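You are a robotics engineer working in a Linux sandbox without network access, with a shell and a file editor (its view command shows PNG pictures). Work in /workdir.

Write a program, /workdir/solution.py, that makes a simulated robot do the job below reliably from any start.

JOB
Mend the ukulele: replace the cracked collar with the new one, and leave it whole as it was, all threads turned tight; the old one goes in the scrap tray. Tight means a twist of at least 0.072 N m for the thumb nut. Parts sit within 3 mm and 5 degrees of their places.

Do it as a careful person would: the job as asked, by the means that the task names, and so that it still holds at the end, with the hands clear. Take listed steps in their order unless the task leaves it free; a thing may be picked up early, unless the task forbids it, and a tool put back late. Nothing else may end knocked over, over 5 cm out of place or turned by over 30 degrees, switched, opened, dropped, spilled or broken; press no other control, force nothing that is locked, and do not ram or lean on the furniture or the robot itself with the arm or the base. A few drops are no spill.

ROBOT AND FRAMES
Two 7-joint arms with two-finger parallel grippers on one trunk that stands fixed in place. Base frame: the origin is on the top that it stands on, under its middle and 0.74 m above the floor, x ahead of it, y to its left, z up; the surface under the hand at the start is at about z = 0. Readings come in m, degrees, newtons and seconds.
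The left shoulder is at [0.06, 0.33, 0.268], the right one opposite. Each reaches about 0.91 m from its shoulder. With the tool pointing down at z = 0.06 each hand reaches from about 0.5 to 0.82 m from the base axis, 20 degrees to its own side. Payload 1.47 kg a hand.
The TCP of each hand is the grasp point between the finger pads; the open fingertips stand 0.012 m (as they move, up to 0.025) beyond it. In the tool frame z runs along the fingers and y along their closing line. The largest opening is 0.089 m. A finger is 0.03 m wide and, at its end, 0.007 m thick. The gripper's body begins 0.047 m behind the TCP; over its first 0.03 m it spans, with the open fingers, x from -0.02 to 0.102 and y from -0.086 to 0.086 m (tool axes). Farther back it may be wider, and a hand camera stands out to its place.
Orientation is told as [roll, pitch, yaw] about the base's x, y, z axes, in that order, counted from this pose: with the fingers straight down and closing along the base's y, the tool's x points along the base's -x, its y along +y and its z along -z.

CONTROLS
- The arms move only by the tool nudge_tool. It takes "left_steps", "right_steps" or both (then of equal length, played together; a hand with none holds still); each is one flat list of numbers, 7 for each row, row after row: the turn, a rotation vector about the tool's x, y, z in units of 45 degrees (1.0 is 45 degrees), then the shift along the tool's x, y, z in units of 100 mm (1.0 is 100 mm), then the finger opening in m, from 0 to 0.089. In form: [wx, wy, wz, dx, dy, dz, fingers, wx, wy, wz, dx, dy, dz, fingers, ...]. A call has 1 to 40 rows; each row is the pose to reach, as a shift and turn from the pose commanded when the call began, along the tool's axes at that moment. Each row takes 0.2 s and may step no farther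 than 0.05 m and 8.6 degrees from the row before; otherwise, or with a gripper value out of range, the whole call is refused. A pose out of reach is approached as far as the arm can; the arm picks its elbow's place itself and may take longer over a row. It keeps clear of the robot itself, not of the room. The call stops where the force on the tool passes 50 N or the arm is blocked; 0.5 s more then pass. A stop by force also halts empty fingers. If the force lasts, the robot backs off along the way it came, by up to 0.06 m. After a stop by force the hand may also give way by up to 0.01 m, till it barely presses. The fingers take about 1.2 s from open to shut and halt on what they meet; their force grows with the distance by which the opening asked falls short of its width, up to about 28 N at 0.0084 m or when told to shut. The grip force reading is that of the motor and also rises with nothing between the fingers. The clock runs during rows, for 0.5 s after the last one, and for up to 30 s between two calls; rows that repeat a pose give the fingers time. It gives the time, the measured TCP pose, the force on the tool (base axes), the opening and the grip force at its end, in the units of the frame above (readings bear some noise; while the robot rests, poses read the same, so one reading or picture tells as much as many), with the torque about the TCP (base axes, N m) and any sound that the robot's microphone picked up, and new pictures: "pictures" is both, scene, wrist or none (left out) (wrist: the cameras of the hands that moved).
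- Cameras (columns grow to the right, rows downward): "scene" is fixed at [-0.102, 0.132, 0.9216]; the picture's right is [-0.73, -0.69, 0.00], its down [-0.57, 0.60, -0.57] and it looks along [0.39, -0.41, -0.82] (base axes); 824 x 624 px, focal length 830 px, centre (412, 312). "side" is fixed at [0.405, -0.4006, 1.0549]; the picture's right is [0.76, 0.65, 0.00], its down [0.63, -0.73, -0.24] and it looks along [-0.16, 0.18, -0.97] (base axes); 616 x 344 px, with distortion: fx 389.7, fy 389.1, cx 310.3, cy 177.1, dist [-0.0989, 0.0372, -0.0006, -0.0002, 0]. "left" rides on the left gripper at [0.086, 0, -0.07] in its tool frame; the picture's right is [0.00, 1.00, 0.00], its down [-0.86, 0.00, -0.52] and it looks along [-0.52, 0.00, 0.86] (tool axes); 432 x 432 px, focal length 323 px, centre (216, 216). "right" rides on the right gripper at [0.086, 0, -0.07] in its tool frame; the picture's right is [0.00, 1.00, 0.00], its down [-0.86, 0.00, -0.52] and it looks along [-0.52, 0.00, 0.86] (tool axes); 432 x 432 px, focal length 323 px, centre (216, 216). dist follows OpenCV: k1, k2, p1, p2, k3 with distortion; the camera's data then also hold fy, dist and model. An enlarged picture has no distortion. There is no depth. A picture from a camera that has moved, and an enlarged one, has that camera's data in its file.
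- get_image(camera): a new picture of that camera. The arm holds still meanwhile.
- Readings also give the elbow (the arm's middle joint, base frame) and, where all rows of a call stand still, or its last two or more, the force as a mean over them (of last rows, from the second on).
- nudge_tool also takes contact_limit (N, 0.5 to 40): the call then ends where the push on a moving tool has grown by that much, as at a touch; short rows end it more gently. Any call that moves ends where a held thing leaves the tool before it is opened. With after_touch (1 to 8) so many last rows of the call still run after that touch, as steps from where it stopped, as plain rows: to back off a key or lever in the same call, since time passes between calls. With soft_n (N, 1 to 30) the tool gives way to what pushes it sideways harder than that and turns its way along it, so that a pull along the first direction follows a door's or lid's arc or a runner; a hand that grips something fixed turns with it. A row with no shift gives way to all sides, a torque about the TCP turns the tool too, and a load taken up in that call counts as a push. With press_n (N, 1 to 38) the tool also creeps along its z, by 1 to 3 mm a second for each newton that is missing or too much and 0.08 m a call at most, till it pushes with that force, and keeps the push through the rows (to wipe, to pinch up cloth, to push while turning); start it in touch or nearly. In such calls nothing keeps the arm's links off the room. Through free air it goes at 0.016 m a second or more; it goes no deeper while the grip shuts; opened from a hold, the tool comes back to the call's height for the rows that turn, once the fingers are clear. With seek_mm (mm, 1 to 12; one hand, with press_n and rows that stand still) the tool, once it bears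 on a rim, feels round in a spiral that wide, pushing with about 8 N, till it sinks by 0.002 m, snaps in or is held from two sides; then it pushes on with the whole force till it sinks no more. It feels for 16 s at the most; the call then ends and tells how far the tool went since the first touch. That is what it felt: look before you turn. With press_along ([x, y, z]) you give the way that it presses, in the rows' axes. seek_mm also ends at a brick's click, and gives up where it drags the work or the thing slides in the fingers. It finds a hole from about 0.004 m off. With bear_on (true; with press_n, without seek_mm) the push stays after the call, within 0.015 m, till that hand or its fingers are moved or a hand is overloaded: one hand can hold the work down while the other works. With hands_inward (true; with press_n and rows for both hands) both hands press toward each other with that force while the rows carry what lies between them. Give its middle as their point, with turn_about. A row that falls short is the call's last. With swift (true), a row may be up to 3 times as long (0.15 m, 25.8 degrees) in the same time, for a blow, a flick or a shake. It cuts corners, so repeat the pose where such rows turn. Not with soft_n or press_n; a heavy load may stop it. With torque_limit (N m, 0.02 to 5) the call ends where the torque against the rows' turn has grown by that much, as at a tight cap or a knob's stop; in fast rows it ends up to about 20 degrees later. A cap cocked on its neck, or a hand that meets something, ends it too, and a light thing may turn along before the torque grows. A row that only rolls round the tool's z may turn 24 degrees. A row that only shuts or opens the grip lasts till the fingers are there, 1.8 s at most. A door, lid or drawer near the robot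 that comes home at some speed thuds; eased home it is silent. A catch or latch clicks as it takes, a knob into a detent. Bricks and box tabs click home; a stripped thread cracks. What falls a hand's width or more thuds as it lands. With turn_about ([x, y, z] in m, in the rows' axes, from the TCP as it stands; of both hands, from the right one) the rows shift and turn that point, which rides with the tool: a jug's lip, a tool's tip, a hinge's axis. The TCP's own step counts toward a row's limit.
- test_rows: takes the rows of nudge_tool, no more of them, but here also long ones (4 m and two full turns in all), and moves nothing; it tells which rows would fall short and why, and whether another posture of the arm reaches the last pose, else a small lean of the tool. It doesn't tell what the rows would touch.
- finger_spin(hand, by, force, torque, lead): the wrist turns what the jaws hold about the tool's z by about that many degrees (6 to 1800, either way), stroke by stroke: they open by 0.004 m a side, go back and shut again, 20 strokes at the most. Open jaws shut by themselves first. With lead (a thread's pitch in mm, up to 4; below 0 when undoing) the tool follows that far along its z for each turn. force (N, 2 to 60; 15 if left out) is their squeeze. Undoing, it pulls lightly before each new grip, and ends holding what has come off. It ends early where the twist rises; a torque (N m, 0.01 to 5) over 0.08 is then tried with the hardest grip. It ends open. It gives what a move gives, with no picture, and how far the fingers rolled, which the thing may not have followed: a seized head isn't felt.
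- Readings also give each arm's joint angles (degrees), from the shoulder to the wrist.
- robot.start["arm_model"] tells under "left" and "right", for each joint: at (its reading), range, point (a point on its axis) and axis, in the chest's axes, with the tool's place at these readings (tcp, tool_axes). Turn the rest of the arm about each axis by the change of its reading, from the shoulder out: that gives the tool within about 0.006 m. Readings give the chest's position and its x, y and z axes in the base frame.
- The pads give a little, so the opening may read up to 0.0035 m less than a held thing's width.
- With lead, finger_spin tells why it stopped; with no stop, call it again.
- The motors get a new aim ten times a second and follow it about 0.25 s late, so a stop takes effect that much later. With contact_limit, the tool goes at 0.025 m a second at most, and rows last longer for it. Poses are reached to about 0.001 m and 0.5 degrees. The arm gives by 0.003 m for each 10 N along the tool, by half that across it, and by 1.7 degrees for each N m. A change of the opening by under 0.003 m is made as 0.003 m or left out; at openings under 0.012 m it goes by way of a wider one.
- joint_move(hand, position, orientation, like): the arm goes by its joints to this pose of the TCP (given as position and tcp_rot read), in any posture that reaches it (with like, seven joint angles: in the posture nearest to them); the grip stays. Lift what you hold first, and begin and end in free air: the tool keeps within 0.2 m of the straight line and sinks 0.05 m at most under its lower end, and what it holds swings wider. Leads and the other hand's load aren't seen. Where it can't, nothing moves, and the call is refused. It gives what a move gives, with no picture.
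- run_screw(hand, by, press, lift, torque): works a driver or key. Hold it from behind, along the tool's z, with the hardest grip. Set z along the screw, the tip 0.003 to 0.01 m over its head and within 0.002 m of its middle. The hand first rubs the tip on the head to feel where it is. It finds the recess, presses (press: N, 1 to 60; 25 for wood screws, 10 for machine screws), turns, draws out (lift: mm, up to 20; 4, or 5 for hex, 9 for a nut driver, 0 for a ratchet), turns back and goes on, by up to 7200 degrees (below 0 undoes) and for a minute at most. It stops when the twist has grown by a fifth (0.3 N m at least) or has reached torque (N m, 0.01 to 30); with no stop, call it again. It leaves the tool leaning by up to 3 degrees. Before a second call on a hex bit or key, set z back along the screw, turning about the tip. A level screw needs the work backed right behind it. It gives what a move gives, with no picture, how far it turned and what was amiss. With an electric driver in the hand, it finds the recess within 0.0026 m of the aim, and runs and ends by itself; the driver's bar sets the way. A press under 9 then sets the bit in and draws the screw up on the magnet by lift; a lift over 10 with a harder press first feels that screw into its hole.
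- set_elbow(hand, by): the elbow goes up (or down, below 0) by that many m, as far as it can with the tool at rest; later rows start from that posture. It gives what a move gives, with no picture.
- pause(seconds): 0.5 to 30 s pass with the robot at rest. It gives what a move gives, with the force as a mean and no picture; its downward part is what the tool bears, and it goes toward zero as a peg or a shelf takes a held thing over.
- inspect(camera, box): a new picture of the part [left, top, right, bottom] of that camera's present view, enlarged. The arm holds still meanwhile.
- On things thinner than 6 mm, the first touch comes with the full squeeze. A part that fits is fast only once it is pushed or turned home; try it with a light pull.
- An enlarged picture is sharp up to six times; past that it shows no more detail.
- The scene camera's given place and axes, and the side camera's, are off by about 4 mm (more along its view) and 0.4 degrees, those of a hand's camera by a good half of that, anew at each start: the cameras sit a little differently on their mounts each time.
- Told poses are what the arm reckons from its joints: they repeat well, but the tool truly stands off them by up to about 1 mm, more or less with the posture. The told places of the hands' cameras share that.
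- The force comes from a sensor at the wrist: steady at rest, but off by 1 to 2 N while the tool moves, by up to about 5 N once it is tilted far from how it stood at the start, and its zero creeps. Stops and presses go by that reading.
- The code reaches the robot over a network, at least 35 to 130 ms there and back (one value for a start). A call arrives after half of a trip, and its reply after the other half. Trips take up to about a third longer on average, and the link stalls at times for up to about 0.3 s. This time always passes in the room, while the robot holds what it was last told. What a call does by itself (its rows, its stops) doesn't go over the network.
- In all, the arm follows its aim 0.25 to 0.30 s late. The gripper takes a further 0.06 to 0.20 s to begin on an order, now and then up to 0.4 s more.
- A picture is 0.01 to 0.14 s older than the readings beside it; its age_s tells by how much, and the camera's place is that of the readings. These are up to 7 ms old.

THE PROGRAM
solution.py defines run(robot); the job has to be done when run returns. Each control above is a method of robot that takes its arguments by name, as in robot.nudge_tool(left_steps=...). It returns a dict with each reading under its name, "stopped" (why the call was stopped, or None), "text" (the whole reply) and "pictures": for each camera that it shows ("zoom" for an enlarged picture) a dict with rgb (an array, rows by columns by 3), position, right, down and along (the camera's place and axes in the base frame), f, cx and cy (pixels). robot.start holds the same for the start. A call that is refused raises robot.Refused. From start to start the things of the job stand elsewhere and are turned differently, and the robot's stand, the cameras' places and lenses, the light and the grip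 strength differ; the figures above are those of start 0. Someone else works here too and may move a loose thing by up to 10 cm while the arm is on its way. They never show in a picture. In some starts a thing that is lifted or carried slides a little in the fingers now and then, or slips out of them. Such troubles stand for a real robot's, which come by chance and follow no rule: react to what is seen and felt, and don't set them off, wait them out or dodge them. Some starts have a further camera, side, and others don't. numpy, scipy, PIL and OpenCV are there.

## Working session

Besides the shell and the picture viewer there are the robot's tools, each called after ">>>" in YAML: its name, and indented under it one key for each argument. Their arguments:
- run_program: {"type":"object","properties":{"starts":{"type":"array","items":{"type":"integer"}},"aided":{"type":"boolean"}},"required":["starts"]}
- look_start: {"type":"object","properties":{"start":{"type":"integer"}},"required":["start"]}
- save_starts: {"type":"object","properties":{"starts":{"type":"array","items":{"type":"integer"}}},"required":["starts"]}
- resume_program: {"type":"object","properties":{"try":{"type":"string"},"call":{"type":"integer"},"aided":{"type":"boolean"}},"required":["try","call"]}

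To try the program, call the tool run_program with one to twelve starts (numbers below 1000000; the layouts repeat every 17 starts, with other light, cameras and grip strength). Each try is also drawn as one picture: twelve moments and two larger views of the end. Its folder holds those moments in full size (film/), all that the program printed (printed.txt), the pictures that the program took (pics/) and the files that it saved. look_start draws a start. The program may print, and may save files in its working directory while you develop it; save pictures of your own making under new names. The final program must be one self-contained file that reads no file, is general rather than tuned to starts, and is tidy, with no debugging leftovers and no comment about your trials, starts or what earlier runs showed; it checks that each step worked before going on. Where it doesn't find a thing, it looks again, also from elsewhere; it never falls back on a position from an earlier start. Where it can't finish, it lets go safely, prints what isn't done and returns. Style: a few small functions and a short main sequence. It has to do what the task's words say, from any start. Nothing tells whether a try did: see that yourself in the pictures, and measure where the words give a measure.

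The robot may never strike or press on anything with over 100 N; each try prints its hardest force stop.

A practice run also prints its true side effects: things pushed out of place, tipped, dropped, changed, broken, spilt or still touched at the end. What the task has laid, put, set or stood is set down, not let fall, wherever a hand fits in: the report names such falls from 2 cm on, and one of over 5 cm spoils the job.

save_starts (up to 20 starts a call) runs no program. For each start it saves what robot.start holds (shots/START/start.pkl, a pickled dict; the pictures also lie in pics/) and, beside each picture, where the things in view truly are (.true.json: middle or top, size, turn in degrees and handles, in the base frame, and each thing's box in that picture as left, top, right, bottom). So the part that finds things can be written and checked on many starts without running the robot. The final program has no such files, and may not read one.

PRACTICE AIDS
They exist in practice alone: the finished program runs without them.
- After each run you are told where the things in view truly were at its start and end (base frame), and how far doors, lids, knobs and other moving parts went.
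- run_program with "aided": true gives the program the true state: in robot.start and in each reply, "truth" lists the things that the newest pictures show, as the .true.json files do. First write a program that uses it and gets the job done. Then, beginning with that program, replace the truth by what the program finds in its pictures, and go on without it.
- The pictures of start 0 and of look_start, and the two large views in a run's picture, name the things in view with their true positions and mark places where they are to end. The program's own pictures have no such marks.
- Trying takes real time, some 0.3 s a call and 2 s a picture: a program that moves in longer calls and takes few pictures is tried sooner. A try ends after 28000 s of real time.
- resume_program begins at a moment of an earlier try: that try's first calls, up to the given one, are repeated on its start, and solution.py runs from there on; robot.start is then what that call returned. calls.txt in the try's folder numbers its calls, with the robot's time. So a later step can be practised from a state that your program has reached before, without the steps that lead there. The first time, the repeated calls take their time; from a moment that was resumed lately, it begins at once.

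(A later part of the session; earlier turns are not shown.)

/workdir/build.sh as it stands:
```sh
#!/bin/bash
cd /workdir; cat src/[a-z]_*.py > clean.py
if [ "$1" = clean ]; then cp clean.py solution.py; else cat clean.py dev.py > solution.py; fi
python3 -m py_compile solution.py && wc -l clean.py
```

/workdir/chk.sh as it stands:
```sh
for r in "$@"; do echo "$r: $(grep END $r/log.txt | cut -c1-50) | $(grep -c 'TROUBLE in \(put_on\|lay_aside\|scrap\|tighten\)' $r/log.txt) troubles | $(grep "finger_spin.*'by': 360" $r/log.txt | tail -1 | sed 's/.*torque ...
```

>>> run_program:
  starts: [856904,508445,926223,547502,663188,632794,663582,336877,847643,704215,706358,378549]

```text
start 856904: the program ran to its end; ended at 692 s after 240 calls; force stops 0; side effects: none; picture: runs/061_start856904/film.png
truly, at the start (base frame, m): collar middle [0.133, -0.217, 0.009], turned -64.0 degrees; peg button middle [0.258, -0.196, 0.06], turned -45.0 degrees; collar middle [0.288, -0.166, 0.047], turned -45.0 degrees; peg button middle [0.288, -0.166, 0.06], turned -45.0 degrees; collar middle [0.222, -0.16, 0.047], turned -45.0 degrees; peg button middle [0.222, -0.16, 0.06], turned -45.0 degrees; collar middle [0.252, -0.13, 0.047], turned -45.0 degrees; peg button middle [0.252, -0.13, 0.06], turned -45.0 degrees; thumb nut middle [0.258, -0.196, 0.073], turned -45.0 degrees; thumb nut middle [0.288, -0.166, 0.073], turned -45.0 degrees; thumb nut middle [0.222, -0.16, 0.073], turned -45.0 degrees; thumb nut middle [0.252, -0.13, 0.073], turned -45.0 degrees; cracked collar middle [0.258, -0.196, 0.047], turned -45.0 degrees; koa scrap top [0.182, -0.029, 0.004], turned 62.0 degrees; leaflet middle [0.536, -0.045, 0.133], turned -35.0 degrees
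truly, at the end (base frame, m): collar middle [0.257, -0.196, 0.047], turned 133.0 degrees; peg button middle [0.258, -0.196, 0.06], turned -44.0 degrees; collar middle [0.288, -0.166, 0.047], turned -45.0 degrees; peg button middle [0.288, -0.166, 0.06], turned -45.0 degrees; collar middle [0.222, -0.16, 0.047], turned -45.0 degrees; peg button middle [0.222, -0.16, 0.06], turned -45.0 degrees; collar middle [0.252, -0.13, 0.047], turned -45.0 degrees; peg button middle [0.252, -0.13, 0.06], turned -45.0 degrees; thumb nut middle [0.258, -0.196, 0.073], turned -41.0 degrees; thumb nut middle [0.288, -0.166, 0.073], turned -45.0 degrees; thumb nut middle [0.222, -0.16, 0.073], turned -45.0 degrees; thumb nut middle [0.252, -0.13, 0.073], turned -45.0 degrees; cracked collar middle [0.18, -0.029, 0.009], turned -131.0 degrees; koa scrap top [0.182, -0.029, 0.004], turned 62.0 degrees; leaflet middle [0.536, -0.045, 0.133], turned -35.0 degrees; scrap tray middle [0.182, -0.029, 0.01], turned 62.0 degrees

start 508445: the program ran to its end; ended at 694 s after 242 calls; force stops 0; side effects: none; picture: runs/061_start508445/film.png
truly, at the start (base frame, m): collar middle [0.215, 0.111, 0.009], turned -70.0 degrees; peg button middle [0.244, -0.121, 0.06], turned -90.0 degrees; collar middle [0.286, -0.121, 0.047], turned -90.0 degrees; peg button middle [0.286, -0.121, 0.06], turned -90.0 degrees; collar middle [0.244, -0.07, 0.047], turned -90.0 degrees; peg button middle [0.244, -0.07, 0.06], turned -90.0 degrees; collar middle [0.286, -0.07, 0.047], turned -90.0 degrees; peg button middle [0.286, -0.07, 0.06], turned -90.0 degrees; thumb nut middle [0.244, -0.121, 0.073], turned -90.0 degrees; thumb nut middle [0.286, -0.121, 0.073], turned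 -90.0 degrees; thumb nut middle [0.244, -0.07, 0.073], turned -90.0 degrees; thumb nut middle [0.286, -0.07, 0.073], turned -90.0 degrees; cracked collar middle [0.244, -0.121, 0.047], turned -90.0 degrees; koa scrap top [0.372, 0.068, 0.004], turned -110.0 degrees; scrap tray middle [0.372, 0.068, 0.01], turned -110.0 degrees; leaflet middle [0.557, -0.123, 0.133], turned -93.0 degrees
truly, at the end (base frame, m): collar middle [0.245, -0.121, 0.047], turned -84.0 degrees; peg button middle [0.244, -0.121, 0.06], turned -91.0 degrees; collar middle [0.286, -0.121, 0.047], turned -90.0 degrees; peg button middle [0.286, -0.121, 0.06], turned -90.0 degrees; collar middle [0.244, -0.07, 0.047], turned -90.0 degrees; peg button middle [0.244, -0.07, 0.06], turned -90.0 degrees; collar middle [0.286, -0.07, 0.047], turned -90.0 degrees; peg button middle [0.286, -0.07, 0.06], turned -90.0 degrees; thumb nut middle [0.244, -0.121, 0.073], turned 111.0 degrees; thumb nut middle [0.286, -0.121, 0.073], turned -90.0 degrees; thumb nut middle [0.244, -0.07, 0.073], turned -90.0 degrees; thumb nut middle [0.286, -0.07, 0.073], turned -90.0 degrees; cracked collar middle [0.373, 0.068, 0.009], turned 83.0 degrees; koa scrap top [0.372, 0.068, 0.004], turned -110.0 degrees; wax tin middle [0.305, -0.705, 0.017], turned -102.0 degrees; scrap tray middle [0.372, 0.068, 0.01], turned -110.0 degrees

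start 926223: the program ran to its end; ended at 692 s after 238 calls; force stops 0; side effects: none; picture: runs/061_start926223/film.png
truly, at the start (base frame, m): collar middle [0.059, -0.14, 0.009], turned -67.0 degrees; peg button middle [0.258, -0.196, 0.06], turned -45.0 degrees; collar middle [0.288, -0.166, 0.047], turned -45.0 degrees; peg button middle [0.288, -0.166, 0.06], turned -45.0 degrees; collar middle [0.222, -0.16, 0.047], turned -45.0 degrees; peg button middle [0.222, -0.16, 0.06], turned -45.0 degrees; collar middle [0.252, -0.13, 0.047], turned -45.0 degrees; peg button middle [0.252, -0.13, 0.06], turned -45.0 degrees; thumb nut middle [0.258, -0.196, 0.073], turned -45.0 degrees; thumb nut middle [0.288, -0.166, 0.073], turned -45.0 degrees; thumb nut middle [0.222, -0.16, 0.073], turned -45.0 degrees; thumb nut middle [0.252, -0.13, 0.073], turned -45.0 degrees; cracked collar middle [0.258, -0.196, 0.047], turned -45.0 degrees; koa scrap top [0.191, -0.019, 0.004], turned 31.0 degrees; leaflet middle [0.473, 0.055, 0.133], turned -45.0 degrees; scrap tray middle [0.191, -0.019, 0.01], turned 31.0 degrees
truly, at the end (base frame, m): collar middle [0.258, -0.196, 0.047], turned -112.0 degrees; peg button middle [0.258, -0.196, 0.06], turned -45.0 degrees; collar middle [0.288, -0.166, 0.047], turned -45.0 degrees; peg button middle [0.288, -0.166, 0.06], turned -45.0 degrees; collar middle [0.222, -0.16, 0.047], turned -45.0 degrees; peg button middle [0.222, -0.16, 0.06], turned -45.0 degrees; collar middle [0.252, -0.13, 0.047], turned -45.0 degrees; peg button middle [0.252, -0.13, 0.06], turned -45.0 degrees; thumb nut middle [0.258, -0.196, 0.073], turned -49.0 degrees; thumb nut middle [0.288, -0.166, 0.073], turned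 -45.0 degrees; thumb nut middle [0.222, -0.16, 0.073], turned -45.0 degrees; thumb nut middle [0.252, -0.13, 0.073], turned -45.0 degrees; cracked collar middle [0.189, -0.022, 0.009], turned 24.0 degrees; koa scrap top [0.191, -0.019, 0.004], turned 31.0 degrees; leaflet middle [0.473, 0.055, 0.133], turned -45.0 degrees; scrap tray middle [0.191, -0.019, 0.01], turned 31.0 degrees

start 547502: the program ran to its end; ended at 691 s after 235 calls; force stops 0; side effects: none; picture: runs/061_start547502/film.png
truly, at the start (base frame, m): collar middle [0.323, 0.044, 0.009], turned -112.0 degrees; peg button middle [0.294, -0.171, 0.06], turned -90.0 degrees; collar middle [0.336, -0.171, 0.047], turned -90.0 degrees; peg button middle [0.336, -0.171, 0.06], turned -90.0 degrees; collar middle [0.294, -0.12, 0.047], turned -90.0 degrees; peg button middle [0.294, -0.12, 0.06], turned -90.0 degrees; collar middle [0.336, -0.12, 0.047], turned -90.0 degrees; peg button middle [0.336, -0.12, 0.06], turned -90.0 degrees; thumb nut middle [0.294, -0.171, 0.073], turned -90.0 degrees; thumb nut middle [0.336, -0.171, 0.073], turned -90.0 degrees; thumb nut middle [0.294, -0.12, 0.073], turned -90.0 degrees; thumb nut middle [0.336, -0.12, 0.073], turned -90.0 degrees; cracked collar middle [0.294, -0.171, 0.047], turned -90.0 degrees; koa scrap top [0.094, -0.136, 0.004], turned -75.0 degrees; leaflet middle [0.593, -0.091, 0.133], turned -75.0 degrees; blue tray middle [0.323, 0.044, 0.005], turned -112.0 degrees
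truly, at the end (base frame, m): collar middle [0.294, -0.172, 0.047], turned -100.0 degrees; peg button middle [0.294, -0.171, 0.06], turned -91.0 degrees; collar middle [0.336, -0.171, 0.047], turned -90.0 degrees; peg button middle [0.336, -0.171, 0.06], turned -90.0 degrees; collar middle [0.294, -0.12, 0.047], turned -90.0 degrees; peg button middle [0.294, -0.12, 0.06], turned -90.0 degrees; collar middle [0.336, -0.12, 0.047], turned -90.0 degrees; peg button middle [0.336, -0.12, 0.06], turned -90.0 degrees; thumb nut middle [0.294, -0.171, 0.073], turned 60.0 degrees; thumb nut middle [0.336, -0.171, 0.073], turned -90.0 degrees; thumb nut middle [0.294, -0.12, 0.073], turned -90.0 degrees; thumb nut middle [0.336, -0.12, 0.073], turned -90.0 degrees; cracked collar middle [0.097, -0.136, 0.009], turned 115.0 degrees; koa scrap top [0.094, -0.136, 0.004], turned -75.0 degrees; wax tin middle [0.355, -0.755, 0.017], turned -102.0 degrees; blue tray middle [0.323, 0.044, 0.005], turned -112.0 degrees

start 663188: the program ran to its end; ended at 706 s after 239 calls; force stops 0; side effects: none; picture: runs/061_start663188/film.png
truly, at the start (base frame, m): collar middle [0.181, 0.025, 0.009], turned -107.0 degrees; peg button middle [0.244, -0.121, 0.06], turned -90.0 degrees; collar middle [0.286, -0.121, 0.047], turned -90.0 degrees; peg button middle [0.286, -0.121, 0.06], turned -90.0 degrees; collar middle [0.244, -0.07, 0.047], turned -90.0 degrees; peg button middle [0.244, -0.07, 0.06], turned -90.0 degrees; collar middle [0.286, -0.07, 0.047], turned -90.0 degrees; peg button middle [0.286, -0.07, 0.06], turned -90.0 degrees; thumb nut middle [0.244, -0.121, 0.073], turned -90.0 degrees; thumb nut middle [0.286, -0.121, 0.073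], turned -90.0 degrees; thumb nut middle [0.244, -0.07, 0.073], turned -90.0 degrees; thumb nut middle [0.286, -0.07, 0.073], turned -90.0 degrees; cracked collar middle [0.244, -0.121, 0.047], turned -90.0 degrees; koa scrap top [0.338, 0.062, 0.004], turned -94.0 degrees; leaflet middle [0.55, -0.109, 0.133], turned -107.0 degrees; scrap tray middle [0.338, 0.062, 0.01], turned -94.0 degrees
truly, at the end (base frame, m): collar middle [0.244, -0.121, 0.047], turned -106.0 degrees; peg button middle [0.244, -0.121, 0.06], turned -90.0 degrees; collar middle [0.286, -0.121, 0.047], turned -90.0 degrees; peg button middle [0.286, -0.121, 0.06], turned -90.0 degrees; collar middle [0.244, -0.07, 0.047], turned -90.0 degrees; peg button middle [0.244, -0.07, 0.06], turned -90.0 degrees; collar middle [0.286, -0.07, 0.047], turned -90.0 degrees; peg button middle [0.286, -0.07, 0.06], turned -90.0 degrees; thumb nut middle [0.244, -0.121, 0.073], turned 88.0 degrees; thumb nut middle [0.286, -0.121, 0.073], turned -90.0 degrees; thumb nut middle [0.244, -0.07, 0.073], turned -90.0 degrees; thumb nut middle [0.286, -0.07, 0.073], turned -90.0 degrees; cracked collar middle [0.34, 0.062, 0.009], turned -90.0 degrees; koa scrap top [0.338, 0.062, 0.004], turned -94.0 degrees; wax tin middle [0.305, -0.705, 0.017], turned -102.0 degrees; scrap tray middle [0.338, 0.062, 0.01], turned -94.0 degrees

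start 632794: the program ran to its end; ended at 721 s after 288 calls; force stops 0; side effects: none; picture: runs/061_start632794/film.png
truly, at the start (base frame, m): collar middle [0.21, 0.028, 0.009], turned -80.0 degrees; peg button middle [0.294, -0.171, 0.06], turned -90.0 degrees; collar middle [0.336, -0.171, 0.047], turned -90.0 degrees; peg button middle [0.336, -0.171, 0.06], turned -90.0 degrees; collar middle [0.294, -0.12, 0.047], turned -90.0 degrees; peg button middle [0.294, -0.12, 0.06], turned -90.0 degrees; collar middle [0.336, -0.12, 0.047], turned -90.0 degrees; peg button middle [0.336, -0.12, 0.06], turned -90.0 degrees; thumb nut middle [0.294, -0.171, 0.073], turned -90.0 degrees; thumb nut middle [0.336, -0.171, 0.073], turned -90.0 degrees; thumb nut middle [0.294, -0.12, 0.073], turned -90.0 degrees; thumb nut middle [0.336, -0.12, 0.073], turned -90.0 degrees; cracked collar middle [0.294, -0.171, 0.047], turned -90.0 degrees; koa scrap top [0.444, -0.035, 0.004], turned 153.0 degrees; scrap tray middle [0.444, -0.035, 0.01], turned 153.0 degrees; blue tray middle [0.21, 0.028, 0.005], turned -80.0 degrees
truly, at the end (base frame, m): collar middle [0.294, -0.172, 0.047], turned -78.0 degrees; peg button middle [0.294, -0.171, 0.06], turned -90.0 degrees; collar middle [0.336, -0.171, 0.047], turned -90.0 degrees; peg button middle [0.336, -0.171, 0.06], turned -90.0 degrees; collar middle [0.294, -0.12, 0.047], turned -90.0 degrees; peg button middle [0.294, -0.12, 0.06], turned -90.0 degrees; collar middle [0.336, -0.12, 0.047], turned -90.0 degrees; peg button middle [0.336, -0.12, 0.06], turned -90.0 degrees; thumb nut middle [0.294, -0.171, 0.073], turned 126.0 degrees; thumb nut middle [0.336, -0.171, 0.073], turned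 -90.0 degrees; thumb nut middle [0.294, -0.12, 0.073], turned -90.0 degrees; thumb nut middle [0.336, -0.12, 0.073], turned -90.0 degrees; cracked collar middle [0.443, -0.035, 0.009], turned -37.0 degrees; koa scrap top [0.444, -0.035, 0.004], turned 153.0 degrees; wax tin middle [0.355, -0.755, 0.017], turned -102.0 degrees; blue tray middle [0.21, 0.028, 0.005], turned -80.0 degrees
lay_aside: the thumb nut slipped out
lay_aside: the thumb nut slipped out

start 663582: the program ran to its end; ended at 1330 s after 511 calls; force stops 0; side effects: none; picture: runs/061_start663582/film.png
truly, at the start (base frame, m): collar middle [0.196, 0.102, 0.009], turned -113.0 degrees; peg button middle [0.194, -0.121, 0.06], turned -90.0 degrees; collar middle [0.236, -0.121, 0.047], turned -90.0 degrees; peg button middle [0.236, -0.121, 0.06], turned -90.0 degrees; collar middle [0.194, -0.07, 0.047], turned -90.0 degrees; peg button middle [0.194, -0.07, 0.06], turned -90.0 degrees; collar middle [0.236, -0.07, 0.047], turned -90.0 degrees; peg button middle [0.236, -0.07, 0.06], turned -90.0 degrees; thumb nut middle [0.194, -0.121, 0.073], turned -90.0 degrees; thumb nut middle [0.236, -0.121, 0.073], turned -90.0 degrees; thumb nut middle [0.194, -0.07, 0.073], turned -90.0 degrees; thumb nut middle [0.236, -0.07, 0.073], turned -90.0 degrees; cracked collar middle [0.194, -0.121, 0.047], turned -90.0 degrees; koa scrap top [0.309, -0.085, 0.004], turned -4.0 degrees; leaflet middle [0.53, -0.21, 0.133], turned -84.0 degrees; scrap tray middle [0.309, -0.085, 0.01], turned -4.0 degrees
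truly, at the end (base frame, m): collar middle [0.194, -0.122, 0.047], turned -96.0 degrees; peg button middle [0.194, -0.121, 0.06], turned -89.0 degrees; collar middle [0.236, -0.121, 0.047], turned -90.0 degrees; peg button middle [0.236, -0.121, 0.06], turned -90.0 degrees; collar middle [0.194, -0.07, 0.047], turned -90.0 degrees; peg button middle [0.194, -0.07, 0.06], turned -90.0 degrees; collar middle [0.236, -0.07, 0.047], turned -90.0 degrees; peg button middle [0.236, -0.07, 0.06], turned -90.0 degrees; thumb nut middle [0.194, -0.121, 0.073], turned 157.0 degrees; thumb nut middle [0.236, -0.121, 0.073], turned -90.0 degrees; thumb nut middle [0.194, -0.07, 0.073], turned -90.0 degrees; thumb nut middle [0.236, -0.07, 0.073], turned -90.0 degrees; cracked collar middle [0.308, -0.085, 0.009], turned 49.0 degrees; koa scrap top [0.309, -0.085, 0.004], turned -4.0 degrees; scrap tray middle [0.309, -0.085, 0.01], turned -4.0 degrees; wax tin middle [0.255, -0.705, 0.017], turned -102.0 degrees
lay_aside: the thumb nut slipped out
put_on: the thumb nut does not catch its thread, so it is upside down
put_on: the thumb nut slipped out
put_on: the thumb nut does not catch its thread, so it is upside down
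put_on: the thumb nut slipped out

start 336877: the program ran to its end; ended at 703 s after 238 calls; force stops 0; side effects: none; picture: runs/061_start336877/film.png
truly, at the start (base frame, m): collar middle [0.22, -0.056, 0.009], turned -128.0 degrees; peg button middle [0.294, -0.171, 0.06], turned -90.0 degrees; collar middle [0.336, -0.171, 0.047], turned -90.0 degrees; peg button middle [0.336, -0.171, 0.06], turned -90.0 degrees; collar middle [0.294, -0.12, 0.047], turned -90.0 degrees; peg button middle [0.294, -0.12, 0.06], turned -90.0 degrees; collar middle [0.336, -0.12, 0.047], turned -90.0 degrees; peg button middle [0.336, -0.12, 0.06], turned -90.0 degrees; thumb nut middle [0.294, -0.171, 0.073], turned -90.0 degrees; thumb nut middle [0.336, -0.171, 0.073], turned -90.0 degrees; thumb nut middle [0.294, -0.12, 0.073], turned -90.0 degrees; thumb nut middle [0.336, -0.12, 0.073], turned -90.0 degrees; cracked collar middle [0.294, -0.171, 0.047], turned -90.0 degrees; koa scrap top [0.424, -0.058, 0.004], turned 91.0 degrees; scrap tray middle [0.424, -0.058, 0.01], turned 91.0 degrees; blue tray middle [0.22, -0.056, 0.005], turned -128.0 degrees
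truly, at the end (base frame, m): collar middle [0.294, -0.171, 0.047], turned -118.0 degrees; peg button middle [0.294, -0.171, 0.06], turned -90.0 degrees; collar middle [0.336, -0.171, 0.047], turned -90.0 degrees; peg button middle [0.336, -0.171, 0.06], turned -90.0 degrees; collar middle [0.294, -0.12, 0.047], turned -90.0 degrees; peg button middle [0.294, -0.12, 0.06], turned -90.0 degrees; collar middle [0.336, -0.12, 0.047], turned -90.0 degrees; peg button middle [0.336, -0.12, 0.06], turned -90.0 degrees; thumb nut middle [0.294, -0.171, 0.073], turned 62.0 degrees; thumb nut middle [0.336, -0.171, 0.073], turned -90.0 degrees; thumb nut middle [0.294, -0.12, 0.073], turned -90.0 degrees; thumb nut middle [0.336, -0.12, 0.073], turned -90.0 degrees; cracked collar middle [0.425, -0.059, 0.009], turned 66.0 degrees; koa scrap top [0.424, -0.059, 0.004], turned 91.0 degrees; wax tin middle [0.355, -0.755, 0.017], turned -102.0 degrees; blue tray middle [0.22, -0.056, 0.005], turned -128.0 degrees

start 847643: the program ran to its end; ended at 708 s after 238 calls; force stops 0; side effects: none; picture: runs/061_start847643/film.png
truly, at the start (base frame, m): collar middle [0.287, 0.066, 0.009], turned -95.0 degrees; peg button middle [0.194, -0.171, 0.06], turned -90.0 degrees; collar middle [0.236, -0.171, 0.047], turned -90.0 degrees; peg button middle [0.236, -0.171, 0.06], turned -90.0 degrees; collar middle [0.194, -0.12, 0.047], turned -90.0 degrees; peg button middle [0.194, -0.12, 0.06], turned -90.0 degrees; collar middle [0.236, -0.12, 0.047], turned -90.0 degrees; peg button middle [0.236, -0.12, 0.06], turned -90.0 degrees; thumb nut middle [0.194, -0.171, 0.073], turned -90.0 degrees; thumb nut middle [0.236, -0.171, 0.073], turned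 -90.0 degrees; thumb nut middle [0.194, -0.12, 0.073], turned -90.0 degrees; thumb nut middle [0.236, -0.12, 0.073], turned -90.0 degrees; cracked collar middle [0.194, -0.171, 0.047], turned -90.0 degrees; koa scrap top [0.344, -0.117, 0.004], turned 71.0 degrees; leaflet middle [0.532, -0.248, 0.133], turned -95.0 degrees; scrap tray middle [0.344, -0.117, 0.01], turned 71.0 degrees
truly, at the end (base frame, m): collar middle [0.195, -0.171, 0.047], turned -82.0 degrees; peg button middle [0.194, -0.171, 0.06], turned -90.0 degrees; collar middle [0.236, -0.171, 0.047], turned -90.0 degrees; peg button middle [0.236, -0.171, 0.06], turned -90.0 degrees; collar middle [0.194, -0.12, 0.047], turned -90.0 degrees; peg button middle [0.194, -0.12, 0.06], turned -90.0 degrees; collar middle [0.236, -0.12, 0.047], turned -90.0 degrees; peg button middle [0.236, -0.12, 0.06], turned -90.0 degrees; thumb nut middle [0.194, -0.171, 0.073], turned -122.0 degrees; thumb nut middle [0.236, -0.171, 0.073], turned -90.0 degrees; thumb nut middle [0.194, -0.12, 0.073], turned -90.0 degrees; thumb nut middle [0.236, -0.12, 0.073], turned -90.0 degrees; cracked collar middle [0.345, -0.117, 0.009], turned 67.0 degrees; koa scrap top [0.344, -0.117, 0.004], turned 71.0 degrees; scrap tray middle [0.344, -0.117, 0.01], turned 71.0 degrees; wax tin middle [0.255, -0.755, 0.017], turned -102.0 degrees

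start 704215: the program ran to its end; ended at 697 s after 239 calls; force stops 0; side effects: none; picture: runs/061_start704215/film.png
truly, at the start (base frame, m): collar middle [0.173, -0.08, 0.009], turned -84.0 degrees; peg button middle [0.294, -0.171, 0.06], turned -90.0 degrees; collar middle [0.336, -0.171, 0.047], turned -90.0 degrees; peg button middle [0.336, -0.171, 0.06], turned -90.0 degrees; collar middle [0.294, -0.12, 0.047], turned -90.0 degrees; peg button middle [0.294, -0.12, 0.06], turned -90.0 degrees; collar middle [0.336, -0.12, 0.047], turned -90.0 degrees; peg button middle [0.336, -0.12, 0.06], turned -90.0 degrees; thumb nut middle [0.294, -0.171, 0.073], turned -90.0 degrees; thumb nut middle [0.336, -0.171, 0.073], turned -90.0 degrees; thumb nut middle [0.294, -0.12, 0.073], turned -90.0 degrees; thumb nut middle [0.336, -0.12, 0.073], turned -90.0 degrees; cracked collar middle [0.294, -0.171, 0.047], turned -90.0 degrees; koa scrap top [0.437, -0.121, 0.004], turned 35.0 degrees; scrap tray middle [0.437, -0.121, 0.01], turned 35.0 degrees; leaflet middle [0.615, -0.225, 0.133], turned -91.0 degrees
truly, at the end (base frame, m): collar middle [0.294, -0.171, 0.047], turned -69.0 degrees; peg button middle [0.294, -0.171, 0.06], turned -90.0 degrees; collar middle [0.336, -0.171, 0.047], turned -90.0 degrees; peg button middle [0.336, -0.171, 0.06], turned -90.0 degrees; collar middle [0.294, -0.12, 0.047], turned -90.0 degrees; peg button middle [0.294, -0.12, 0.06], turned -90.0 degrees; collar middle [0.336, -0.12, 0.047], turned -90.0 degrees; peg button middle [0.336, -0.12, 0.06], turned -90.0 degrees; thumb nut middle [0.294, -0.171, 0.073], turned 59.0 degrees; thumb nut middle [0.336, -0.171, 0.073], turned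 -90.0 degrees; thumb nut middle [0.294, -0.12, 0.073], turned -90.0 degrees; thumb nut middle [0.336, -0.12, 0.073], turned -90.0 degrees; cracked collar middle [0.439, -0.121, 0.009], turned 44.0 degrees; koa scrap top [0.437, -0.121, 0.004], turned 35.0 degrees; wax tin middle [0.355, -0.755, 0.017], turned -102.0 degrees; blue tray middle [0.173, -0.08, 0.005], turned -84.0 degrees

start 706358: the program ran to its end; ended at 684 s after 246 calls; force stops 0; side effects: none; picture: runs/061_start706358/film.png
truly, at the start (base frame, m): collar middle [0.15, 0.015, 0.009], turned -77.0 degrees; peg button middle [0.244, -0.171, 0.06], turned -90.0 degrees; collar middle [0.286, -0.171, 0.047], turned -90.0 degrees; peg button middle [0.286, -0.171, 0.06], turned -90.0 degrees; collar middle [0.244, -0.12, 0.047], turned -90.0 degrees; peg button middle [0.244, -0.12, 0.06], turned -90.0 degrees; collar middle [0.286, -0.12, 0.047], turned -90.0 degrees; peg button middle [0.286, -0.12, 0.06], turned -90.0 degrees; thumb nut middle [0.244, -0.171, 0.073], turned -90.0 degrees; thumb nut middle [0.286, -0.171, 0.073], turned -90.0 degrees; thumb nut middle [0.244, -0.12, 0.073], turned -90.0 degrees; thumb nut middle [0.286, -0.12, 0.073], turned -90.0 degrees; cracked collar middle [0.244, -0.171, 0.047], turned -90.0 degrees; koa scrap top [0.377, -0.194, 0.004], turned 90.0 degrees; leaflet middle [0.551, -0.207, 0.133], turned -96.0 degrees; scrap tray middle [0.377, -0.194, 0.01], turned 90.0 degrees
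truly, at the end (base frame, m): collar middle [0.244, -0.172, 0.047], turned 94.0 degrees; peg button middle [0.244, -0.171, 0.06], turned -90.0 degrees; collar middle [0.286, -0.171, 0.047], turned -90.0 degrees; peg button middle [0.286, -0.171, 0.06], turned -90.0 degrees; collar middle [0.244, -0.12, 0.047], turned -90.0 degrees; peg button middle [0.244, -0.12, 0.06], turned -90.0 degrees; collar middle [0.286, -0.12, 0.047], turned -90.0 degrees; peg button middle [0.286, -0.12, 0.06], turned -90.0 degrees; thumb nut middle [0.244, -0.171, 0.073], turned 69.0 degrees; thumb nut middle [0.286, -0.171, 0.073], turned -90.0 degrees; thumb nut middle [0.244, -0.12, 0.073], turned -90.0 degrees; thumb nut middle [0.286, -0.12, 0.073], turned -90.0 degrees; cracked collar middle [0.378, -0.196, 0.009], turned 88.0 degrees; koa scrap top [0.377, -0.194, 0.004], turned 90.0 degrees; wax tin middle [0.305, -0.755, 0.017], turned -102.0 degrees; scrap tray middle [0.377, -0.194, 0.01], turned 90.0 degrees

start 378549: the program ran to its end; ended at 690 s after 238 calls; force stops 0; side effects: none; picture: runs/061_start378549/film.png
truly, at the start (base frame, m): collar middle [0.368, 0.02, 0.009], turned -128.0 degrees; peg button middle [0.294, -0.171, 0.06], turned -90.0 degrees; collar middle [0.336, -0.171, 0.047], turned -90.0 degrees; peg button middle [0.336, -0.171, 0.06], turned -90.0 degrees; collar middle [0.294, -0.12, 0.047], turned -90.0 degrees; peg button middle [0.294, -0.12, 0.06], turned -90.0 degrees; collar middle [0.336, -0.12, 0.047], turned -90.0 degrees; peg button middle [0.336, -0.12, 0.06], turned -90.0 degrees; thumb nut middle [0.294, -0.171, 0.073], turned -90.0 degrees; thumb nut middle [0.336, -0.171, 0.073], turned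 -90.0 degrees; thumb nut middle [0.294, -0.12, 0.073], turned -90.0 degrees; thumb nut middle [0.336, -0.12, 0.073], turned -90.0 degrees; cracked collar middle [0.294, -0.171, 0.047], turned -90.0 degrees; koa scrap top [0.398, -0.149, 0.004], turned 91.0 degrees; blue tray middle [0.368, 0.02, 0.005], turned -128.0 degrees; leaflet middle [0.589, -0.208, 0.133], turned -84.0 degrees
truly, at the end (base frame, m): collar middle [0.294, -0.172, 0.047], turned 90.0 degrees; peg button middle [0.294, -0.171, 0.06], turned -91.0 degrees; collar middle [0.336, -0.171, 0.047], turned -90.0 degrees; peg button middle [0.336, -0.171, 0.06], turned -90.0 degrees; collar middle [0.294, -0.12, 0.047], turned -90.0 degrees; peg button middle [0.294, -0.12, 0.06], turned -90.0 degrees; collar middle [0.336, -0.12, 0.047], turned -90.0 degrees; peg button middle [0.336, -0.12, 0.06], turned -90.0 degrees; thumb nut middle [0.294, -0.171, 0.073], turned -113.0 degrees; thumb nut middle [0.336, -0.171, 0.073], turned -90.0 degrees; thumb nut middle [0.294, -0.12, 0.073], turned -90.0 degrees; thumb nut middle [0.336, -0.12, 0.073], turned -90.0 degrees; cracked collar middle [0.399, -0.15, 0.009], turned 90.0 degrees; koa scrap top [0.398, -0.149, 0.004], turned 91.0 degrees; wax tin middle [0.355, -0.755, 0.017], turned -102.0 degrees; blue tray middle [0.368, 0.02, 0.005], turned -128.0 degrees
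```

```bash
cd /workdir; bash chk.sh runs/061_* | cut -c1-200; grep -v "err \[" runs/061_start663582/log.txt | grep -v " JM \| J \[\|False\|roomiest" | awk '$1>170' | grep -i "nut\|rearrange\|TROUBLE\|finger_spin" | cut -c1-150 | head -120
```

```text
runs/061_start336877:  702.5 END elbow 0.4959 wall 0.02474499999999998 | 0 troubles | 0.115 the twist at the wrist rose to the torque asked for
runs/061_start378549:  689.8 END elbow 0.472 wall 0.02827999999999998 | 0 troubles | 0.115 the twist at the wrist rose to the torque asked for
runs/061_start508445:  694.0 END elbow 0.5059 wall 0.0239673 | 0 troubles | 0.115 the twist at the wrist rose to the torque asked for
runs/061_start547502:  691.0 END elbow 0.4961 wall 0.024815699999999996 | 0 troubles | 0.115 the twist at the wrist rose to the torque asked for
runs/061_start632794:  721.2 END elbow 0.4959 wall 0.023543099999999997 | 2 troubles | 0.115 the twist at the wrist rose to the torque asked for
runs/061_start663188:  705.6 END elbow 0.5129 wall 0.024674300000000007 | 0 troubles | 0.115 the twist at the wrist rose to the torque asked for
runs/061_start663582: 1329.6 END elbow 0.478 wall 0.05373200000000001 | 5 troubles | 0.115 the twist at the wrist rose to the torque asked for
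runs/061_start704215:  696.2 END elbow 0.4699 wall 0.026158999999999977 | 0 troubles | 0.115 the twist at the wrist rose to the torque asked for
runs/061_start706358:  683.7 END elbow 0.454 wall 0.03945059999999998 | 0 troubles | 0.115 the twist at the wrist rose to the torque asked for
runs/061_start847643:  708.3 END elbow 0.5028 wall 0.02446219999999997 | 0 troubles | 0.115 the twist at the wrist rose to the torque asked for
runs/061_start856904:  692.3 END elbow 0.48 wall 0.02432079999999999 | 0 troubles | 0.115 the twist at the wrist rose to the torque asked for
runs/061_start926223:  692.1 END elbow 0.465 wall 0.024038000000000007 | 0 troubles | 0.115 the twist at the wrist rose to the torque asked for
 228.1 #54 finger_spin {'hand': 'left', 'by': -720, 'lead': -0.7, 'force': 30} -720.0 [194.1, -121.0, 107.3] [0.2, 0.2, -178.8] gap 0.0137 F [0.2, 0.0
 229.3 #55 put thumb nut [300.0, 30.0, 4.5]
 234.6 TROUBLE in put the thumb nut slipped out
 234.6 TROUBLE in lay_aside the thumb nut slipped out
 236.0 #60 lay_aside thumb nut
 243.3 #65 pick thumb nut
 243.3 #65 search thumb nut
 245.4   #70 [15] sight thumb nut  True [0.81, 0.69, 0.85] [314.8, 14.4, 38.2] yaw 13.1 tilt 0.0 
 250.6   #72 [16] sight thumb nut  True [0.76, 0.67, 0.91] [318.8, 20.1, 4.5] yaw 6.2 tilt 180.0 
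 261.4   #77 [17] sight thumb nut  True [0.76, 0.7, 0.86] [318.8, 21.3, 5.0] yaw 12.9 tilt 180.0 
 268.2   #79 [18] sight thumb nut  True [0.82, 0.73, 0.82] [319.1, 20.6, 4.5] yaw 17.9 tilt 0.0 
 276.8 #82 put thumb nut [300.0, 80.0, 4.5]
 284.9   #86 [19] sight thumb nut held True [0.7] [301.5, 80.4, 32.6] yaw 4.0 tilt 1.7 [-1.6, 0.3, -1.1]
 291.9   #91 [20] sight thumb nut  True [0.77] [299.4, 80.2, 4.5] yaw 9.1 tilt 0.0 
 470.7 #196 put_on thumb nut
 470.7 #196 pick thumb nut
 470.7 #196 search thumb nut
 475.4   #202 [46] sight thumb nut  True [0.77, 0.68, 0.83] [296.7, 68.6, 40.1] yaw 27.6 tilt 0.0 
 479.9   #204 [47] sight thumb nut  True [0.78, 0.57, 0.85] [297.3, 72.9, 35.0] yaw 24.2 tilt 0.0 
 487.4   #209 [48] sight thumb nut  True [0.69, 0.66, 0.88] [299.5, 79.3, 5.8] yaw 12.4 tilt 180.0 
 494.6   #211 [49] sight thumb nut  True [0.83, 0.68, 0.86] [299.4, 79.7, 4.6] yaw 13.6 tilt 0.0 
 504.0 #214 put thumb nut [194.0, -120.5, 77.7]
 508.2   #218 [50] sight thumb nut held True [0.73] [193.9, -120.3, 93.7] yaw 2.1 tilt 1.8 [-0.1, 0.2, -1.2]
 511.6 TROUBLE in put the thumb nut does not catch its thread, so it is upside down
 511.6 TROUBLE in put_on the thumb nut does not catch its thread, so it is upside down
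 512.8 #221 put_on thumb nut
 512.8 #221 rearrange
 534.7 #230 pick thumb nut
 534.7 #230 search thumb nut
 541.6   #235 [52] sight thumb nut  True [0.81, 0.47, 0.85] [363.5, 71.7, 44.0] yaw 14.6 tilt 0.0 
 548.3   #237 [53] sight thumb nut  True [0.75, 0.71, 0.85] [373.6, 84.1, 4.5] yaw 14.3 tilt 180.0 
 556.1   #242 [54] sight thumb nut  True [0.79, 0.75, 0.89] [372.8, 83.5, 5.3] yaw 17.0 tilt 180.0 
 564.2   #244 [55] sight thumb nut  True [0.74, 0.55, 0.84] [372.8, 83.4, 4.9] yaw 15.9 tilt 180.0 
 574.0 TROUBLE in pick the thumb nut slipped out
 574.0 TROUBLE in put_on the thumb nut slipped out
 575.4 #249 put_on thumb nut
 575.4 #249 pick thumb nut
 575.4 #249 search thumb nut
 579.2   #255 [58] sight thumb nut  True [0.8, 0.63, 0.84] [300.0, -78.6, 84.5] yaw 8.8 tilt 0.0 
 588.6   #257 [59] sight thumb nut  True [0.81, 0.65, 0.83] [300.1, -71.5, 84.0] yaw 16.2 tilt 0.0 
 592.0   #259 [60] sight thumb nut  True [0.89] [193.5, -70.3, 72.8] yaw -0.0 tilt 0.0 
 592.0   #260 [61] sight thumb nut  True [0.84, 0.5, 0.78] [235.9, -70.0, 75.9] yaw 17.6 tilt 0.0 
 592.0   #262 [63] sight thumb nut  True [0.85] [236.0, -120.9, 75.7] yaw 4.7 tilt 0.0 
 642.4   #275 [73] sight thumb nut  True [0.66, 0.85, 0.63] [351.1, 83.2, 6.6] yaw 73.4 tilt 90.0 
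 653.2   #279 [75] sight thumb nut  True [0.76, 0.57, 0.82] [300.3, -95.6, 82.8] yaw 7.6 tilt 0.0 
 658.1   #281 [76] sight thumb nut  True [0.79, 0.52, 0.83] [299.8, -88.9, 85.1] yaw 11.0 tilt 0.0 
 661.7   #283 [77] sight thumb nut  True [0.87] [193.7, -70.1, 74.3] yaw 3.5 tilt 0.0 
 661.7   #285 [79] sight thumb nut  True [0.86] [236.0, -70.5, 76.7] yaw 22.6 tilt 0.0 
 661.7   #286 [80] sight thumb nut  True [0.8, 0.45, 0.81] [235.8, -121.0, 73.7] yaw 20.1 tilt 0.0 
 715.1   #299 [90] sight thumb nut  True [0.55, 0.9, 0.59] [351.4, 83.4, 6.6] yaw -106.3 tilt 90.0 
 720.2   #301 [91] sight thumb nut  True [0.54, 0.89, 0.54] [351.2, 83.0, 6.6] yaw 73.6 tilt 90.0 
 728.0   #306 [92] sight thumb nut  True [0.69, 0.86, 0.66] [351.2, 82.9, 6.6] yaw 72.9 tilt 90.0 
 736.1   #308 [93] sight thumb nut  True [0.47, 0.8, 0.51] [351.0, 82.9, 6.7] yaw 73.6 tilt 90.0 
 747.0 #311 rearrange
 767.2 #321 pick thumb nut
 767.2 #321 search thumb nut
 774.0   #327 [96] sight thumb nut  True [0.78, 0.59, 0.85] [299.1, -78.0, 93.4] yaw 4.1 tilt 0.0 
 785.0   #329 [97] sight thumb nut  True [0.78, 0.59, 0.83] [300.2, -72.0, 81.8] yaw 18.8 tilt 0.0 
 788.9   #331 [98] sight thumb nut  True [0.88] [193.7, -69.9, 73.8] yaw -0.5 tilt 0.0 
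 788.9   #333 [100] sight thumb nut  True [0.85] [235.9, -69.7, 75.7] yaw 17.9 tilt 0.0 
 788.9   #334 [101] sight thumb nut  True [0.86] [236.0, -120.7, 75.4] yaw 5.8 tilt 0.0 
 842.5   #348 [112] sight thumb nut  True [0.75, 0.75, 0.89] [408.4, 118.5, 4.5] yaw -6.6 tilt 180.0 
 854.4   #352 [114] sight thumb nut  True [0.75, 0.64, 0.83] [300.5, -95.1, 79.5] yaw 30.6 tilt 0.0 
 859.2   #354 [115] sight thumb nut  True [0.81, 0.49, 0.83] [299.9, -89.1, 84.2] yaw 20.0 tilt 0.0 
 862.8   #356 [116] sight thumb nut  True [0.85, 0.72, 0.8] [194.2, -70.6, 76.1] yaw -1.7 tilt 0.0 
 862.8   #358 [118] sight thumb nut  True [0.85, 0.67, 0.86] [236.1, -70.6, 76.6] yaw 19.7 tilt 0.0 
 862.8   #359 [119] sight thumb nut  True [0.82, 0.45, 0.79] [235.8, -121.0, 73.5] yaw 17.3 tilt 0.0 
 920.0   #372 [129] sight thumb nut  True [0.82, 0.63, 0.88] [400.4, 112.8, 44.1] yaw -9.9 tilt 0.0 
 924.7   #374 [130] sight thumb nut  True [0.75, 0.63, 0.88] [408.4, 118.4, 4.5] yaw 3.5 tilt 180.0 
 931.8   #379 [131] sight thumb nut  True [0.75, 0.41, 0.88] [407.4, 118.7, 5.4] yaw 5.5 tilt 180.0 
 938.7   #381 [132] sight thumb nut  True [0.79, 0.71, 0.87] [408.0, 119.0, 4.5] yaw 28.6 tilt 0.0 
 948.2 #384 put thumb nut [194.0, -120.5, 77.7]
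 953.6   #388 [133] sight thumb nut held True [0.71] [194.8, -120.6, 94.2] yaw 6.7 tilt 1.4 [-0.5, 0.2, -1.5]
 957.0 TROUBLE in put the thumb nut does not catch its thread, so it is upside down
 957.0 TROUBLE in put_on the thumb nut does not catch its thread, so it is upside down
 958.2 #391 put_on thumb nut
 958.2 #391 rearrange
 979.3 #400 pick thumb nut
 979.3 #400 search thumb nut
 986.9   #405 [135] sight thumb nut  True [0.76, 0.7, 0.8] [333.7, 109.5, 37.2] yaw 19.4 tilt 0.0 
 993.2   #407 [136] sight thumb nut  True [0.71, 0.72, 0.85] [339.3, 123.1, 4.5] yaw 20.3 tilt 180.0 
1000.5   #412 [137] sight thumb nut  True [0.77, 0.69, 0.86] [338.6, 122.9, 4.8] yaw 21.0 tilt 180.0 
1008.3   #414 [138] sight thumb nut  True [0.7, 0.52, 0.79] [338.7, 122.9, 4.5] yaw 12.9 tilt 180.0 
1018.2 #417 rearrange
1024.3 TROUBLE in rearrange the thumb nut slipped out
1024.3 TROUBLE in put_on the thumb nut slipped out
1025.4 #422 put_on thumb nut
1025.4 #422 pick thumb nut
1025.4 #422 search thumb nut
1030.2   #427 [140] sight thumb nut  True [0.56, 0.82, 0.56] [379.2, 56.7, 6.6] yaw 11.5 tilt 90.0 
1035.7   #429 [141] sight thumb nut  True [0.57, 0.83, 0.59] [379.1, 56.4, 6.6] yaw 10.6 tilt 90.0 
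1045.0   #434 [142] sight thumb nut  True [0.7, 0.86, 0.71] [379.8, 57.1, 6.6] yaw 10.8 tilt 90.0 
1052.9   #436 [143] sight thumb nut  True [0.52, 0.82, 0.57] [379.6, 56.9, 6.6] yaw 10.8 tilt 90.0 
1063.0 #439 rearrange
1082.2 #449 pick thumb nut
1082.2 #449 search thumb nut
1089.8   #454 [145] sight thumb nut  True [0.82, 0.79, 0.88] [327.7, 77.0, 4.5] yaw 13.1 tilt 0.0 
1095.2   #456 [146] sight thumb nut  True [0.84, 0.65, 0.89] [327.4, 76.8, 4.5] yaw 1.4 tilt 0.0 
1102.8   #461 [147] sight thumb nut  True [0.87] [327.7, 77.1, 4.5] yaw 15.2 tilt 0.0 
1107.3   #463 [148] sight thumb nut  True [0.9] [327.8, 77.1, 4.5] yaw 21.1 tilt 0.0 
1114.0 #466 put thumb nut [194.0, -120.5, 77.7]
1117.9   #470 [149] sight thumb nut held True [0.84] [193.5, -119.9, 94.5] yaw 15.4 tilt 0.5 [0.4, 0.4, -1.4]
1124.0   #475 [150] sight thumb nut  True [0.82] [193.8, -120.5, 77.8] yaw 27.9 tilt 0.0 
1125.5 #476 tighten thumb nut
1128.5   #480 [151] sight thumb nut  True [0.81] [193.8, -120.5, 77.3] yaw -2.1 tilt 0.0 
1157.4 #482 finger_spin {'hand': 'left', 'by': 360, 'lead': 0.7, 'force': 20, 'torque': 0.115} 360.0 [193.7, -121.1, 100.4] [0.1, -0.1, 0.5] gap 0.021
1157.4   #483 [152] sight thumb nut  True [0.79] [193.8, -120.7, 77.0] yaw 26.6 tilt 0.0 
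1186.9 #485 finger_spin {'hand': 'left', 'by': 360, 'lead': 0.7, 'force': 20, 'torque': 0.115} 360.0 [194.2, -121.0, 99.8] [0.4, -0.4, 0.3] gap 0.0209
1186.9   #486 [153] sight thumb nut  True [0.81] [193.9, -120.5, 76.4] yaw -5.8 tilt 0.0 
1216.8 #488 finger_spin {'hand': 'left', 'by': 360, 'lead': 0.7, 'force': 20, 'torque': 0.115} 360.0 [194.3, -121.0, 99.0] [0.5, 0.2, 0.6] gap 0.0199 
1216.8   #489 [154] sight thumb nut  True [0.81] [194.0, -120.5, 75.6] yaw 0.7 tilt 0.0 
1246.8 #491 finger_spin {'hand': 'left', 'by': 360, 'lead': 0.7, 'force': 20, 'torque': 0.115} 360.0 [193.8, -121.0, 98.6] [0.0, -0.3, 0.5] gap 0.0199
1246.8   #492 [155] sight thumb nut  True [0.8] [193.9, -120.4, 74.6] yaw -4.5 tilt 0.0 
1276.6 #494 finger_spin {'hand': 'left', 'by': 360, 'lead': 0.7, 'force': 20, 'torque': 0.115} 360.0 [193.6, -121.1, 98.0] [0.2, -0.1, 0.3] gap 0.0199
1276.6   #495 [156] sight thumb nut  True [0.8] [193.8, -120.6, 74.1] yaw 24.8 tilt 0.0 
1314.5 #497 finger_spin {'hand': 'left', 'by': 360, 'lead': 0.7, 'force': 20, 'torque': 0.115} 329.0 [194.1, -120.6, 98.5] [-0.4, 0.2, 44.9] gap 0.019
1318.6   #501 [157] sight thumb nut  True [0.8] [193.9, -120.6, 73.0] yaw 18.4 tilt 0.0 
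```

```bash
cd /workdir && ./build.sh clean && rm -rf src_v6 && cp -r src src_v6 && cp solution.py solution_v6.py && cp solution.py src_v6/solution_v6.py && grep -n "open(\|_log\|pickle\|truth\|TODO\|print(" solution.py; awk 'length>120' solution.py | wc -l; python3 -m pyflakes solution.py 2>&1 | head; md5sum solution.py
```

```text
814 clean.py
763:            print(f'{step.__name__}: {trouble}')
811:        print(trouble)
813:        print(f'not done: {step.__name__}, {part.name}')
0
python3.13: No module named pyflakes
a0ecd138e6fb67b513b2d2e4a94a2359  solution.py
```

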